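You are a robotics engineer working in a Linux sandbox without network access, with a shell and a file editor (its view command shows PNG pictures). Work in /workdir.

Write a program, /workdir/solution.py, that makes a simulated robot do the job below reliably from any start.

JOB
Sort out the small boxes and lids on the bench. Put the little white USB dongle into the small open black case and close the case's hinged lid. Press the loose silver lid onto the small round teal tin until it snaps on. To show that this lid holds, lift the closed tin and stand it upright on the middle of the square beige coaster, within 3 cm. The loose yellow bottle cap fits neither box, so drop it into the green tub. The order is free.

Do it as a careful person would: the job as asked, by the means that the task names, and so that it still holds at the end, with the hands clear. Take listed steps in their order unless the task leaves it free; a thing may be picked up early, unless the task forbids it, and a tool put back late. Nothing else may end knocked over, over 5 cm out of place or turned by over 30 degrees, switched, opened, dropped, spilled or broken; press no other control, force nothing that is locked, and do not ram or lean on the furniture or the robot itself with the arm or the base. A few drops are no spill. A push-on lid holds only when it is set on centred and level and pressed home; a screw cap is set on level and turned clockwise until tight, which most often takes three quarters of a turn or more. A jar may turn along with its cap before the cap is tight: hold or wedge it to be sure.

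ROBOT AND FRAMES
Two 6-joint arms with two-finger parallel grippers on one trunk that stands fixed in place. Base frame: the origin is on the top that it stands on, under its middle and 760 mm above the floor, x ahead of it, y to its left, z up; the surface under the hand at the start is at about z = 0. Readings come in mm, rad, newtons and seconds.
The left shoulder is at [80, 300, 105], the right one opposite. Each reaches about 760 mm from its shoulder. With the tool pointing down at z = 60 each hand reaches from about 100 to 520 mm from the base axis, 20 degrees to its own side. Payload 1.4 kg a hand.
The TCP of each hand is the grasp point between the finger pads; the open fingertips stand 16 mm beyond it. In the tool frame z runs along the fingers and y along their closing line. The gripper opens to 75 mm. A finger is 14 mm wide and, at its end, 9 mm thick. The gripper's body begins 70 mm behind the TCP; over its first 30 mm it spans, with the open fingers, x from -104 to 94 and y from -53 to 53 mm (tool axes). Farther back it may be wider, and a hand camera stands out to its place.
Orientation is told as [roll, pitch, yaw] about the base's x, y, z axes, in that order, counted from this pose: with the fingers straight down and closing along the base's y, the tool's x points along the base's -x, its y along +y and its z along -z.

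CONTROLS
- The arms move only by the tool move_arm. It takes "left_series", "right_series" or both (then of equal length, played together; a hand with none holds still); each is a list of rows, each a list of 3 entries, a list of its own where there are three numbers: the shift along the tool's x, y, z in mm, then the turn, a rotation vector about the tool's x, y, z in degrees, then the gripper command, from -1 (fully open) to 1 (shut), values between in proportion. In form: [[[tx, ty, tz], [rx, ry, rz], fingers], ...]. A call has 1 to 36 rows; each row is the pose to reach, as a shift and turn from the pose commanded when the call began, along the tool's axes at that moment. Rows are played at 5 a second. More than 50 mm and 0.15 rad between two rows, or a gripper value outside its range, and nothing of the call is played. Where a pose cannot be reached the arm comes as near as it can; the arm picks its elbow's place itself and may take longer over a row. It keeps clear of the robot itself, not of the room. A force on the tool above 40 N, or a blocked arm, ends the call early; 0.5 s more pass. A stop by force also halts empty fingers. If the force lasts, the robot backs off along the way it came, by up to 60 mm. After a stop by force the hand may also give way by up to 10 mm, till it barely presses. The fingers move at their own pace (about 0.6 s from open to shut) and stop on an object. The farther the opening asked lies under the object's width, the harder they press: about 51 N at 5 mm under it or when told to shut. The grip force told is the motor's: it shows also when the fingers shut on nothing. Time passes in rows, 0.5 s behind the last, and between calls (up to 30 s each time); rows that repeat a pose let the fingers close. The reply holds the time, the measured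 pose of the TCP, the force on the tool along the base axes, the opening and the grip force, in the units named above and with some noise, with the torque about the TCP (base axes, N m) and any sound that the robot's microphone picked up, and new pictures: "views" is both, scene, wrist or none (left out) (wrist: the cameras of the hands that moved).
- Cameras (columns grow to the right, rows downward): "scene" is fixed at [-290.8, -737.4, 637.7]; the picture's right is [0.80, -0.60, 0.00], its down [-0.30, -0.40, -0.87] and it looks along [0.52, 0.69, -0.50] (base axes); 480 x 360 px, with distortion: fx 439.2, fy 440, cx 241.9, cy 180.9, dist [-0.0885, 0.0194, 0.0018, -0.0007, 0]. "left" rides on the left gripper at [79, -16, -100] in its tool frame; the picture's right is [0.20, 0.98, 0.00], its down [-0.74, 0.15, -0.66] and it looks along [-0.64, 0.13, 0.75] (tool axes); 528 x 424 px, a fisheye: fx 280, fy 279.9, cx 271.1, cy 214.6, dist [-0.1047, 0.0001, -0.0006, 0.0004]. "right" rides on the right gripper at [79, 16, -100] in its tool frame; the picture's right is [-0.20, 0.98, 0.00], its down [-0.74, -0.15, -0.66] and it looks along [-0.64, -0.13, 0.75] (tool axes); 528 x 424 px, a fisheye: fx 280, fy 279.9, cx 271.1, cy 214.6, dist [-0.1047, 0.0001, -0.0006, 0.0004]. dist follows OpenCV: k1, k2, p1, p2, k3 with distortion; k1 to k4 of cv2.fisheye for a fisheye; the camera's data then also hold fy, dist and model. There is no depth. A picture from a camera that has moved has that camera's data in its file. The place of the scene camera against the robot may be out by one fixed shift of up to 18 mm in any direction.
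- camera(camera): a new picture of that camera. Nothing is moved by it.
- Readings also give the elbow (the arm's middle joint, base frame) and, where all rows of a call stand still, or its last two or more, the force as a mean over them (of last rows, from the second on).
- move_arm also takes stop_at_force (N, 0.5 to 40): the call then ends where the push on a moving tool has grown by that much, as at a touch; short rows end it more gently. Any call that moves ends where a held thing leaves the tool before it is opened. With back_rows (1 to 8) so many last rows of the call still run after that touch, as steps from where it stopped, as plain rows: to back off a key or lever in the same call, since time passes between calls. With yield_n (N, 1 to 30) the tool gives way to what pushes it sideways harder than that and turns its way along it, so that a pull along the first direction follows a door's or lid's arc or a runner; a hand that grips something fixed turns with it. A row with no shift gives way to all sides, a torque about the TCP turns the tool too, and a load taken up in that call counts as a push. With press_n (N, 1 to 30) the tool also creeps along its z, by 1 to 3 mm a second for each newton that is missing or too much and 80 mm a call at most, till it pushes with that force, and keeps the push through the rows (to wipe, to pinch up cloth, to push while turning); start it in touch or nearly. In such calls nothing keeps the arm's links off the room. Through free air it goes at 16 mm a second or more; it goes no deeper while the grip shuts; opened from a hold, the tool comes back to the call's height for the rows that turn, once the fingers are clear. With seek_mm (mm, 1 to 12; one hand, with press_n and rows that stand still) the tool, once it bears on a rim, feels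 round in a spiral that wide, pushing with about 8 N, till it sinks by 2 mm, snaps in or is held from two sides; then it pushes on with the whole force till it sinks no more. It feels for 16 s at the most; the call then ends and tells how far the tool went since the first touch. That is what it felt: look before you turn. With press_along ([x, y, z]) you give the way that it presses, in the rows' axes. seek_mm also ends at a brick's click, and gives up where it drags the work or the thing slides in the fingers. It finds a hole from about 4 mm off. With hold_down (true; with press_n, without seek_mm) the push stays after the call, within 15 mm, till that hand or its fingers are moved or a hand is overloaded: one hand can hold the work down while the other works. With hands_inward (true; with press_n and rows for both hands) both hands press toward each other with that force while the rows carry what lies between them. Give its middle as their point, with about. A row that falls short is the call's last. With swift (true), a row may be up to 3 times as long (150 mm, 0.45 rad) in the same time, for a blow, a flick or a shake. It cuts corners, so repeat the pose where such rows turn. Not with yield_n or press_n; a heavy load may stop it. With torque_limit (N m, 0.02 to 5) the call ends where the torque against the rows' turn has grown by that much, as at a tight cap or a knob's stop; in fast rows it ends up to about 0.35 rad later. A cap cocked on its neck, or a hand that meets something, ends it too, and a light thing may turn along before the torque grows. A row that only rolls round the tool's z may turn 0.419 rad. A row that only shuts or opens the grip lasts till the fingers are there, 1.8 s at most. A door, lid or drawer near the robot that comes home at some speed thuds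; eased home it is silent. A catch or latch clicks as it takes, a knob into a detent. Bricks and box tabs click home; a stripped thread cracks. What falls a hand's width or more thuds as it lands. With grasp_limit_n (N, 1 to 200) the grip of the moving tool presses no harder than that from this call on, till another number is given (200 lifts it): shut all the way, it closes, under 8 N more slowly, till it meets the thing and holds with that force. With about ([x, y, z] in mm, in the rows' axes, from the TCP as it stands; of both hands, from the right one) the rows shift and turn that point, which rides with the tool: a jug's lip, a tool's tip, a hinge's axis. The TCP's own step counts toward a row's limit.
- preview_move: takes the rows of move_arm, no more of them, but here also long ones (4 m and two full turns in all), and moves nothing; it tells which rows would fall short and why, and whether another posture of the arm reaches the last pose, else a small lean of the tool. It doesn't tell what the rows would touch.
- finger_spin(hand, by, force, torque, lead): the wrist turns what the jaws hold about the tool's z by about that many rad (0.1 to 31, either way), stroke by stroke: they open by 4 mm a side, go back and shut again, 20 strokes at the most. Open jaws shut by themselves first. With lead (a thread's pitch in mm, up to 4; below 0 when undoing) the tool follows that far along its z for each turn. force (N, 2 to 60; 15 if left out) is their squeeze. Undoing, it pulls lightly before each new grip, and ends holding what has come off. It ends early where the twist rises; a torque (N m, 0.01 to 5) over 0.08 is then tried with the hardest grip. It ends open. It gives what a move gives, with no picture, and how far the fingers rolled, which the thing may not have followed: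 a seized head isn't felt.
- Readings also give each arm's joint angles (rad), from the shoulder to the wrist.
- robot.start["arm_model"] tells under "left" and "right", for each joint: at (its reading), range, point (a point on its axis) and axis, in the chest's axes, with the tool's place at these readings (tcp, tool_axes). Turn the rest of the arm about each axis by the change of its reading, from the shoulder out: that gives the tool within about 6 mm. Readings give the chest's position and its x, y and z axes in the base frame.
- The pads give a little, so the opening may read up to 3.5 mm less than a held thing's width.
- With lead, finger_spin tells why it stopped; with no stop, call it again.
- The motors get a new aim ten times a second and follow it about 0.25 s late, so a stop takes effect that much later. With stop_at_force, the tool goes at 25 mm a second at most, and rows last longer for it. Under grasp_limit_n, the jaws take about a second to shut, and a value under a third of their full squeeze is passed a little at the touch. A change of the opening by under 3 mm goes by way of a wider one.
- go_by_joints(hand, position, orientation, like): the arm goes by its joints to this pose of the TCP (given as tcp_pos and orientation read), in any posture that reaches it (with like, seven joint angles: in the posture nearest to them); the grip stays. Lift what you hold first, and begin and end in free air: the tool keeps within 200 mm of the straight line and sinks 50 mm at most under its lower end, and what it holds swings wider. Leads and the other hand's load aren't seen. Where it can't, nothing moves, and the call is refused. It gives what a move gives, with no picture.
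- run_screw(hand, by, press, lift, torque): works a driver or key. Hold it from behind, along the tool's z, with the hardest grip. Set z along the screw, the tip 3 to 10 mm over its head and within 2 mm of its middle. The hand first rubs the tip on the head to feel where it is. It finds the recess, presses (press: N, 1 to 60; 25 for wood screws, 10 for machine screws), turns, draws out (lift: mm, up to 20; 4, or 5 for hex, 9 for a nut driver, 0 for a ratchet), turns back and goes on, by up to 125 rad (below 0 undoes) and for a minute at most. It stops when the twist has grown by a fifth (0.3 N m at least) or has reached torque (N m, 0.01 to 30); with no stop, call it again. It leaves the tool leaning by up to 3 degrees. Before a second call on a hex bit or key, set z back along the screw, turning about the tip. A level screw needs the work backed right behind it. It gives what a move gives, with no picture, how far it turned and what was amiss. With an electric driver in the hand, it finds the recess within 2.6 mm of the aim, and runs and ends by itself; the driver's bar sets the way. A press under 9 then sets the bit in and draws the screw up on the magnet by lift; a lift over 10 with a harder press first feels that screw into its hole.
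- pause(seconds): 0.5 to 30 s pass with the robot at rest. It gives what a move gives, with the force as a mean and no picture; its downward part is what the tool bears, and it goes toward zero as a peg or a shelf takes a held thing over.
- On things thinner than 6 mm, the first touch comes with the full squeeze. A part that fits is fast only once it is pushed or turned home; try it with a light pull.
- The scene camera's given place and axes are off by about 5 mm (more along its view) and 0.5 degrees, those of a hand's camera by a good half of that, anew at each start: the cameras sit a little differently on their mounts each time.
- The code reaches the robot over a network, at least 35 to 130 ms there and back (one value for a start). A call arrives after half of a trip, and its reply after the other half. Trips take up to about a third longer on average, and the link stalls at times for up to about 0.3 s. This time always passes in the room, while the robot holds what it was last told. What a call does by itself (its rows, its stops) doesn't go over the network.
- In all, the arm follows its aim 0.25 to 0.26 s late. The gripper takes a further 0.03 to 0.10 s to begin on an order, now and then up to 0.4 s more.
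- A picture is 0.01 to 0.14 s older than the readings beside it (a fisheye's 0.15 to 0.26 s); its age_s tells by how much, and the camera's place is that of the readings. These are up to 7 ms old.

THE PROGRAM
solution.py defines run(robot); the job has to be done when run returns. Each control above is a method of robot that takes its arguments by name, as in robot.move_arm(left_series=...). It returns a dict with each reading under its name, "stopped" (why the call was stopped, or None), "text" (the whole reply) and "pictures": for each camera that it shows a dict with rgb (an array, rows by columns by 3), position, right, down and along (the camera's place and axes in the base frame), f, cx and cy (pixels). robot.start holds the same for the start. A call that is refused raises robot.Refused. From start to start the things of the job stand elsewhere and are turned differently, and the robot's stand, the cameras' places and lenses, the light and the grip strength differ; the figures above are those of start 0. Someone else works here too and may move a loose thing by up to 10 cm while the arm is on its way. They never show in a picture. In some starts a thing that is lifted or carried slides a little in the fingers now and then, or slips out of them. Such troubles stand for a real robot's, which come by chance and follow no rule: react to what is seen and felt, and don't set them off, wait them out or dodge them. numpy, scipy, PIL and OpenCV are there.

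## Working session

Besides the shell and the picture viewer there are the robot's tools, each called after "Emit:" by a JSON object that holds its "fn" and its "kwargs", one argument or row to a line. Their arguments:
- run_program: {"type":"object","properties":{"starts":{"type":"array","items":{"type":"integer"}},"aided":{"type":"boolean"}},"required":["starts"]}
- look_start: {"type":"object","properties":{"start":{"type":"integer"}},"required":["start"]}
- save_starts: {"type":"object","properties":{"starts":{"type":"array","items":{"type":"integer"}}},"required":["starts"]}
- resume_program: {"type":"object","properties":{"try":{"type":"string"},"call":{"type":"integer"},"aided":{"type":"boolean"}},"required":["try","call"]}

Start 0 reads:
t: 0.0
left_tcp_pos: [400.0, 297.3, 113.4]
left_orientation: [-0.005, -0.008, 0.004]
left_wrist_force: [-0.3, 0.1, -1.2]
left_ft_torque: [-0.02, -0.01, 0.02]
left_finger_gap: 75.0
left_grasp_force: 0.1
left_joint angles: [0.005, 0.429, 0.0, 1.346, 1.358, 1.566, 0.007]
left_elbow: [190.1, 299.1, 344.7]
right_tcp_pos: [399.1, -297.3, 131.1]
right_orientation: [0.005, -0.005, -0.007]
right_wrist_force: [-0.8, -0.5, -0.7]
right_ft_torque: [-0.02, 0.0, -0.02]
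right_finger_gap: 75.0
right_grasp_force: 0.1
right_joint angles: [0.003, 0.433, 0.0, 1.271, 1.431, 1.566, 0.01]
right_elbow: [191.2, -298.6, 343.8]
chest position: [0.0, 0.0, 104.9]
chest axes: [[1.0, 0.0, 0.0], [0.0, 1.0, 0.0], [0.0, 0.0, 1.0]]
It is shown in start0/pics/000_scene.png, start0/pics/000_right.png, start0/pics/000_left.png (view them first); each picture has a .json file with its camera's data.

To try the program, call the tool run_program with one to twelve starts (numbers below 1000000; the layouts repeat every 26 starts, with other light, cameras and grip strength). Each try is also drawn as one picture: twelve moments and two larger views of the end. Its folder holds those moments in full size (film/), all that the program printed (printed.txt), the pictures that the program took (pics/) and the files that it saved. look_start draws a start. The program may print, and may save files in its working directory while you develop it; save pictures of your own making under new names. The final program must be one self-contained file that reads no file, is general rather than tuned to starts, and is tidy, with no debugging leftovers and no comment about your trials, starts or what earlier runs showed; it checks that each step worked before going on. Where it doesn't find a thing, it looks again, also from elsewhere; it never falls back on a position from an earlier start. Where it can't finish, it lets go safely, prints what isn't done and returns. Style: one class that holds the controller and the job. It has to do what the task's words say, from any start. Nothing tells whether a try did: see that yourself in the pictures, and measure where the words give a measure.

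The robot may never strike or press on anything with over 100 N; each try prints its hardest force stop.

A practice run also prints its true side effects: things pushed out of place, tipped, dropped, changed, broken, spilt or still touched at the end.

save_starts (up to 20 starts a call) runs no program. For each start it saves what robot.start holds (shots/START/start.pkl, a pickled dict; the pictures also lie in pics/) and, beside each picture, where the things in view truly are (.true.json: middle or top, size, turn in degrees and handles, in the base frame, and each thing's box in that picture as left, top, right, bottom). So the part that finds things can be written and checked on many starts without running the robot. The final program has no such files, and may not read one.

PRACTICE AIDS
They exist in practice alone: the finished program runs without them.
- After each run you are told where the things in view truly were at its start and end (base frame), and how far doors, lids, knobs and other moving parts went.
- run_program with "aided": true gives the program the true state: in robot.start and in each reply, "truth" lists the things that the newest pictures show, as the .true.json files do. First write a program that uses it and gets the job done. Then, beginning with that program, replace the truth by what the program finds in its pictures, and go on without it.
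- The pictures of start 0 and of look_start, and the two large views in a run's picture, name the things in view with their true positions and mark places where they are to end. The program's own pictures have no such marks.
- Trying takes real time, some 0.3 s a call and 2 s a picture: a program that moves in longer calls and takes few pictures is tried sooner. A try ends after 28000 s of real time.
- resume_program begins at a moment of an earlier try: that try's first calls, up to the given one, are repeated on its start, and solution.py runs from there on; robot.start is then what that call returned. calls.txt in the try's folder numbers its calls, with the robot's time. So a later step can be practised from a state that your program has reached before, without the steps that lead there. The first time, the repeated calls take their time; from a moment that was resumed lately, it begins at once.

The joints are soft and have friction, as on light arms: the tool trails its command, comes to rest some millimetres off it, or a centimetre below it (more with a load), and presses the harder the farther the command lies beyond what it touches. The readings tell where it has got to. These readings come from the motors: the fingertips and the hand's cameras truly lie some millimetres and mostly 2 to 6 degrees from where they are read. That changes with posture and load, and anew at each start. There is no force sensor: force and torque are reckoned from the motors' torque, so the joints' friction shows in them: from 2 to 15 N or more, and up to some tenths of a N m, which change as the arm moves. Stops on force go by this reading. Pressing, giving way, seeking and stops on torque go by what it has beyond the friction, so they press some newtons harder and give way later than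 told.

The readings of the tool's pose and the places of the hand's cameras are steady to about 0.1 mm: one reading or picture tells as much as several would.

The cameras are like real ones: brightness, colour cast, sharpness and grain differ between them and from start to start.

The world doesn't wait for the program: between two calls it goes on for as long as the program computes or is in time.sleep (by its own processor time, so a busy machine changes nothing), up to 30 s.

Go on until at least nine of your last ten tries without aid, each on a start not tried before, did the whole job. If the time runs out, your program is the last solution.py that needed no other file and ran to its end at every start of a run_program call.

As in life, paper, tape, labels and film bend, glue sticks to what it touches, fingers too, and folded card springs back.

```bash
cd /workdir; ls -laR . | head -50; for f in start0/pics/*.json; do echo $f; cat $f; echo; done; nproc; free -g; python3 --version
```

```text
.:
total 16
drwxr-xr-x  4 agent agent 4096 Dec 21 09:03 .
drwxr-xr-x 22 root  root  4096 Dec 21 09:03 ..
drwxr-xr-x  2 agent agent 4096 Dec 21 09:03 pics
drwxr-xr-x  3 agent agent 4096 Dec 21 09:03 start0

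./pics:
total 8
drwxr-xr-x 2 agent agent 4096 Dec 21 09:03 .
drwxr-xr-x 4 agent agent 4096 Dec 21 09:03 ..

./start0:
total 12
drwxr-xr-x 3 agent agent 4096 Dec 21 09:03 .
drwxr-xr-x 4 agent agent 4096 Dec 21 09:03 ..
drwxr-xr-x 2 agent agent 4096 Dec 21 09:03 pics

./start0/pics:
total 748
drwxr-xr-x 2 agent agent   4096 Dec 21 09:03 .
drwxr-xr-x 3 agent agent   4096 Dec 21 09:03 ..
-rw-r--r-- 1 agent agent    272 Jan  1  1970 000_left.json
-rw-r--r-- 1 agent agent 244033 Jan  1  1970 000_left.png
-rw-r--r-- 1 agent agent    272 Jan  1  1970 000_right.json
-rw-r--r-- 1 agent agent 255877 Jan  1  1970 000_right.png
-rw-r--r-- 1 agent agent    276 Jan  1  1970 000_scene.json
-rw-r--r-- 1 agent agent 239358 Jan  1  1970 000_scene.png
start0/pics/000_left.json
{"position": [319.9, 281.0, 213.6], "right": [-0.2064, 0.9784, -0.0087], "down": [0.7322, 0.1603, 0.662], "along": [0.6491, 0.1303, -0.7494], "f": 280.0, "cx": 271.1, "cy": 214.6, "fy": 279.9, "dist": [-0.1047, 0.0001, -0.0006, 0.0004], "model": "fisheye", "age_s": 0.196}
start0/pics/000_right.json
{"position": [319.5, -280.7, 231.4], "right": [0.2086, 0.978, 0.0056], "down": [0.7336, -0.1602, 0.6604], "along": [0.6468, -0.1336, -0.7509], "f": 280.0, "cx": 271.1, "cy": 214.6, "fy": 279.9, "dist": [-0.1047, 0.0001, -0.0006, 0.0004], "model": "fisheye", "age_s": 0.22}
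start0/pics/000_scene.json
{"position": [-290.8, -737.4, 637.7], "right": [0.7973, -0.6036, 0.0], "down": [-0.3014, -0.3982, -0.8663], "along": [0.5229, 0.6908, -0.4994], "f": 439.2, "cx": 241.9, "cy": 180.9, "fy": 440.0, "dist": [-0.0885, 0.0194, 0.0018, -0.0007, 0], "model": "radial", "age_s": 0.024}
2
               total        used        free      shared  buff/cache   available
Mem:               3           0           3           0           0           3
Swap:              0           0           0
Python 3.13.15
```

View /workdir/start0/pics/000_scene.png

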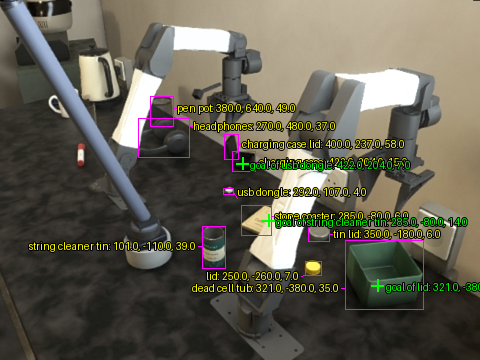

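View /workdir/start0/pics/000_right.png

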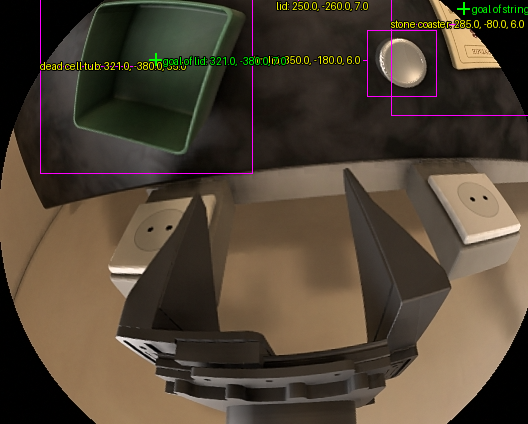

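View /workdir/start0/pics/000_left.png

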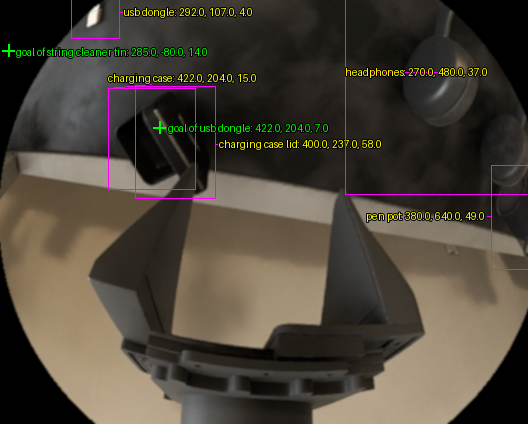

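Emit:
{"fn": "save_starts", "kwargs": {
  "starts": [0,1,2,3,4,5,6,7,8,9,10,11,12]
}}

```text
shots/0: start.pkl, pics/000_scene.true.json, pics/000_right.true.json, pics/000_left.true.json
shots/1: start.pkl, pics/000_scene.true.json, pics/000_right.true.json, pics/000_left.true.json
shots/2: start.pkl, pics/000_scene.true.json, pics/000_right.true.json, pics/000_left.true.json
shots/3: start.pkl, pics/000_scene.true.json, pics/000_right.true.json, pics/000_left.true.json
shots/4: start.pkl, pics/000_scene.true.json, pics/000_right.true.json, pics/000_left.true.json
shots/5: start.pkl, pics/000_scene.true.json, pics/000_right.true.json, pics/000_left.true.json
shots/6: start.pkl, pics/000_scene.true.json, pics/000_right.true.json, pics/000_left.true.json
shots/7: start.pkl, pics/000_scene.true.json, pics/000_right.true.json, pics/000_left.true.json
shots/8: start.pkl, pics/000_scene.true.json, pics/000_right.true.json, pics/000_left.true.json
shots/9: start.pkl, pics/000_scene.true.json, pics/000_right.true.json, pics/000_left.true.json
shots/10: start.pkl, pics/000_scene.true.json, pics/000_right.true.json, pics/000_left.true.json
shots/11: start.pkl, pics/000_scene.true.json, pics/000_right.true.json, pics/000_left.true.json
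shots/12: start.pkl, pics/000_scene.true.json, pics/000_right.true.json, pics/000_left.true.json
```

Emit:
{"fn": "look_start", "kwargs": {
  "start": 1
}}

```text
t: 0.0
left_tcp_pos: [399.2, 297.3, 131.6]
left_orientation: [-0.005, -0.005, 0.003]
left_wrist_force: [-0.6, 0.6, -0.7]
left_ft_torque: [0.01, -0.01, 0.01]
left_finger_gap: 75.1
left_grasp_force: 0.0
left_joint angles: [0.005, 0.435, 0.0, 1.267, 1.435, 1.566, 0.007]
left_elbow: [188.4, 298.7, 345.8]
right_tcp_pos: [398.8, -297.1, 131.1]
right_orientation: [0.007, -0.005, -0.004]
right_wrist_force: [-0.7, 0.0, 0.9]
right_ft_torque: [0.02, -0.05, 0.02]
right_finger_gap: 75.0
right_grasp_force: 0.0
right_joint angles: [0.003, 0.433, 0.0, 1.271, 1.433, 1.564, 0.007]
right_elbow: [193.8, -297.9, 344.8]
chest position: [0.1, 0.2, 105.2]
chest axes: [[1.0, 0.0, 0.0], [0.0, 1.0, 0.0], [0.0, 0.0, 1.0]]
pictures: runs/002_start1/pics/000_scene.png, runs/002_start1/pics/000_right.png, runs/002_start1/pics/000_left.png
```

```bash
cd /workdir; cat shots/0/pics/000_scene.true.json; echo; python3 -c "
import pickle,pprint
d=pickle.load(open('shots/0/start.pkl','rb'))
for k,v in d.items():
    if k=='pictures':
        for c,p in v.items(): print(c,{a:(b.shape if hasattr(b,'shape') else b) for a,b in p.items()})
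    else: print(k,repr(v))
"; ls shots/0/pics; pip list 2>/dev/null
```

```text
{"time_s": 0.0, "things": [{"name": "usb dongle", "centre": [292.0, 107.0, 4.0], "size": [29.0, 14.0, 8.0], "yaw": -172.0, "tilt": 0, "foot_top_z": [0.0, 8.0], "box": [223, 188, 233, 194]}, {"name": "charging case", "centre": [422.0, 204.0, 15.0], "size": [66.0, 58.0, 30.0], "yaw": 34.0, "tilt": 0, "foot_top_z": [0.0, 30.0], "box": [232, 151, 255, 171]}, {"name": "charging case lid", "centre": [400.0, 237.0, 58.0], "handles": [[397.0, 240.0, 87.0]], "moves": "turns", "axis": [-0.83, -0.56, 0.0], "pivot": [406.0, 228.0, 30.0], "now": 100.0, "shut_open": [0.0, 100.0], "box": [224, 134, 238, 159]}, {"name": "string cleaner tin", "centre": [101.0, -110.0, 39.0], "size": [46.0, 46.0, 78.0], "yaw": -66.0, "tilt": 0, "foot_top_z": [0.0, 78.0], "box": [202, 226, 225, 268]}, {"name": "stone coaster", "centre": [285.0, -80.0, 6.0], "size": [102.0, 102.0, 11.0], "yaw": -74.0, "tilt": 0, "foot_top_z": [0.0, 11.0], "box": [241, 205, 271, 235]}, {"name": "lid", "centre": [250.0, -260.0, 7.0], "size": [32.0, 32.0, 13.0], "yaw": 0.0, "tilt": 0, "foot_top_z": [0.0, 13.0], "box": [305, 261, 321, 275]}, {"name": "dead cell tub", "centre": [321.0, -380.0, 35.0], "size": [110.0, 110.0, 70.0], "yaw": 151.0, "tilt": 0, "foot_top_z": [0.0, 70.0], "box": [345, 240, 423, 309]}, {"name": "tin lid", "centre": [350.0, -180.0, 6.0], "size": [48.0, 48.0, 12.0], "yaw": 0.0, "tilt": 0, "foot_top_z": [0.0, 13.0], "box": [308, 225, 329, 241]}, {"name": "headphones", "centre": [270.0, 480.0, 37.0], "size": [165.0, 183.0, 73.0], "yaw": 80.0, "tilt": 0, "foot_top_z": [0.0, 73.0], "handles": [[186.0, 495.0, 17.0]], "box": [138, 118, 189, 157]}, {"name": "pen pot", "centre": [380.0, 640.0, 49.0], "size": [80.0, 80.0, 98.0], "yaw":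 0.0, "tilt": 0, "foot_top_z": [0.0, 98.0], "box": [150, 96, 173, 126]}]}
stopped None
text 't: 0.0\nleft_tcp_pos: [400.0, 297.3, 113.4]\nleft_orientation: [-0.005, -0.008, 0.004]\nleft_wrist_force: [-0.3, 0.1, -1.2]\nleft_ft_torque: [-0.02, -0.01, 0.02]\nleft_finger_gap: 75.0\nleft_grasp_force: 0.1\nleft_joint angles: [0.005, 0.429, 0.0, 1.346, 1.358, 1.566, 0.007]\nleft_elbow: [190.1, 299.1, 344.7]\nright_tcp_pos: [399.1, -297.3, 131.1]\nright_orientation: [0.005, -0.005, -0.007]\nright_wrist_force: [-0.8, -0.5, -0.7]\nright_ft_torque: [-0.02, 0.0, -0.02]\nright_finger_gap: 75.0\nright_grasp_force: 0.1\nright_joint angles: [0.003, 0.433, 0.0, 1.271, 1.431, 1.566, 0.01]\nright_elbow: [191.2, -298.6, 343.8]\nchest position: [0.0, 0.0, 104.9]\nchest axes: [[1.0, 0.0, 0.0], [0.0, 1.0, 0.0], [0.0, 0.0, 1.0]]'
t 0.0
left_tcp_pos [400.0, 297.3, 113.4]
left_orientation [-0.005, -0.008, 0.004]
left_wrist_force [-0.3, 0.1, -1.2]
left_ft_torque [-0.02, -0.01, 0.02]
left_finger_gap 75.0
left_grasp_force 0.1
left_joint angles [0.005, 0.429, 0.0, 1.346, 1.358, 1.566, 0.007]
left_elbow [190.1, 299.1, 344.7]
right_tcp_pos [399.1, -297.3, 131.1]
right_orientation [0.005, -0.005, -0.007]
right_wrist_force [-0.8, -0.5, -0.7]
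right_ft_torque [-0.02, 0.0, -0.02]
right_finger_gap 75.0
right_grasp_force 0.1
right_joint angles [0.003, 0.433, 0.0, 1.271, 1.431, 1.566, 0.01]
right_elbow [191.2, -298.6, 343.8]
chest position [0.0, 0.0, 104.9]
chest axes [[1.0, 0.0, 0.0], [0.0, 1.0, 0.0], [0.0, 0.0, 1.0]]
scene {'position': (3,), 'right': (3,), 'down': (3,), 'along': (3,), 'f': 439.2, 'cx': 241.9, 'cy': 180.9, 'fy': 440.0, 'dist': (5,), 'model': 'radial', 'age_s': 0.024, 'rgb': (360, 480, 3)}
right {'position': (3,), 'right': (3,), 'down': (3,), 'along': (3,), 'f': 280.0, 'cx': 271.1, 'cy': 214.6, 'fy': 279.9, 'dist': (4,), 'model': 'fisheye', 'age_s': 0.22, 'rgb': (424, 528, 3)}
left {'position': (3,), 'right': (3,), 'down': (3,), 'along': (3,), 'f': 280.0, 'cx': 271.1, 'cy': 214.6, 'fy': 279.9, 'dist': (4,), 'model': 'fisheye', 'age_s': 0.196, 'rgb': (424, 528, 3)}
arm_model {'left': {'at': [0.00471, 0.42883, 0.0, 1.34652, 1.35769, 1.56521, 0.0075], 'range': [[-2.58309, 3.01942], [-1.53589, 2.05949], [0.0, 0.0], [0.03491, 3.05433], [-1.53589, 1.53589], [0.03491, 3.10669], [-2.05949, 2.05949]], 'point': [[60.0, 300.0, -40.9], [80.0, 299.9, 0.0], [80.0, 299.9, 0.0], [189.8, 299.4, 240.1], [441.9, 298.2, 249.1], [482.0, 298.0, 175.4], [442.8, 298.0, 139.8]], 'axis': [[0.0, 0.0, -1.0], [0.0046, 1.0, 0.0], [0.0, 0.0, 0.0], [0.0046, 1.0, 0.0], [0.0046, 1.0, 0.0], [1.0, -0.0046, 0.0086], [-0.0085, 0.0056, 0.9999]], 'slides': [False, False, False, False, False, False, False], 'tcp': [399.9, 297.2, 8.4], 'tool_axes': [[-1.0, -0.0029, -0.0085], [-0.0028, 1.0, -0.0056], [0.0085, -0.0056, -0.9999]]}, 'right': {'at': [0.00332, 0.43284, 0.0, 1.2713, 1.43134, 1.56504, 0.00995], 'range': [[-2.58309, 3.01942], [-1.53589, 2.05949], [0.0, 0.0], [0.03491, 3.05433], [-1.53589, 1.53589], [0.03491, 3.10669], [-2.05949, 2.05949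]], 'point': [[60.0, -300.0, -40.9], [80.0, -299.9, 0.0], [80.0, -299.9, 0.0], [190.7, -299.5, 239.7], [441.6, -298.7, 266.6], [481.5, -298.6, 192.8], [442.2, -298.5, 157.3]], 'axis': [[0.0, 0.0, 1.0], [-0.0033, 1.0, 0.0], [0.0, 0.0, 0.0], [-0.0033, 1.0, 0.0], [-0.0033, 1.0, 0.0], [-1.0, -0.0033, -0.006], [0.0059, 0.0057, -1.0]], 'slides': [False, False, False, False, False, False, False], 'tcp': [399.0, -297.5, 26.0], 'tool_axes': [[-1.0, 0.0067, -0.0059], [0.0067, 1.0, 0.0058], [0.0059, 0.0057, -1.0]]}}
000_left.json
000_left.png
000_left.true.json
000_right.json
000_right.png
000_right.true.json
000_scene.json
000_scene.png
000_scene.true.json
```

View /workdir/runs/002_start1/pics/000_scene.png

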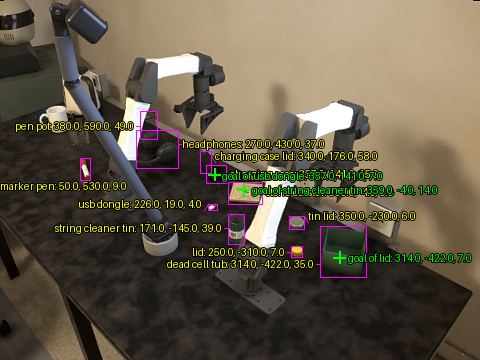

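Emit:
{"fn": "save_starts", "kwargs": {
  "starts": [13,14,15,16,17,18,19,20,21,22,23,24,25]
}}

```text
shots/13: start.pkl, pics/000_scene.true.json, pics/000_right.true.json, pics/000_left.true.json
shots/14: start.pkl, pics/000_scene.true.json, pics/000_right.true.json, pics/000_left.true.json
shots/15: start.pkl, pics/000_scene.true.json, pics/000_right.true.json, pics/000_left.true.json
shots/16: start.pkl, pics/000_scene.true.json, pics/000_right.true.json, pics/000_left.true.json
shots/17: start.pkl, pics/000_scene.true.json, pics/000_right.true.json, pics/000_left.true.json
shots/18: start.pkl, pics/000_scene.true.json, pics/000_right.true.json, pics/000_left.true.json
shots/19: start.pkl, pics/000_scene.true.json, pics/000_right.true.json, pics/000_left.true.json
shots/20: start.pkl, pics/000_scene.true.json, pics/000_right.true.json, pics/000_left.true.json
shots/21: start.pkl, pics/000_scene.true.json, pics/000_right.true.json, pics/000_left.true.json
shots/22: start.pkl, pics/000_scene.true.json, pics/000_right.true.json, pics/000_left.true.json
shots/23: start.pkl, pics/000_scene.true.json, pics/000_right.true.json, pics/000_left.true.json
shots/24: start.pkl, pics/000_scene.true.json, pics/000_right.true.json, pics/000_left.true.json
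shots/25: start.pkl, pics/000_scene.true.json, pics/000_right.true.json, pics/000_left.true.json
```

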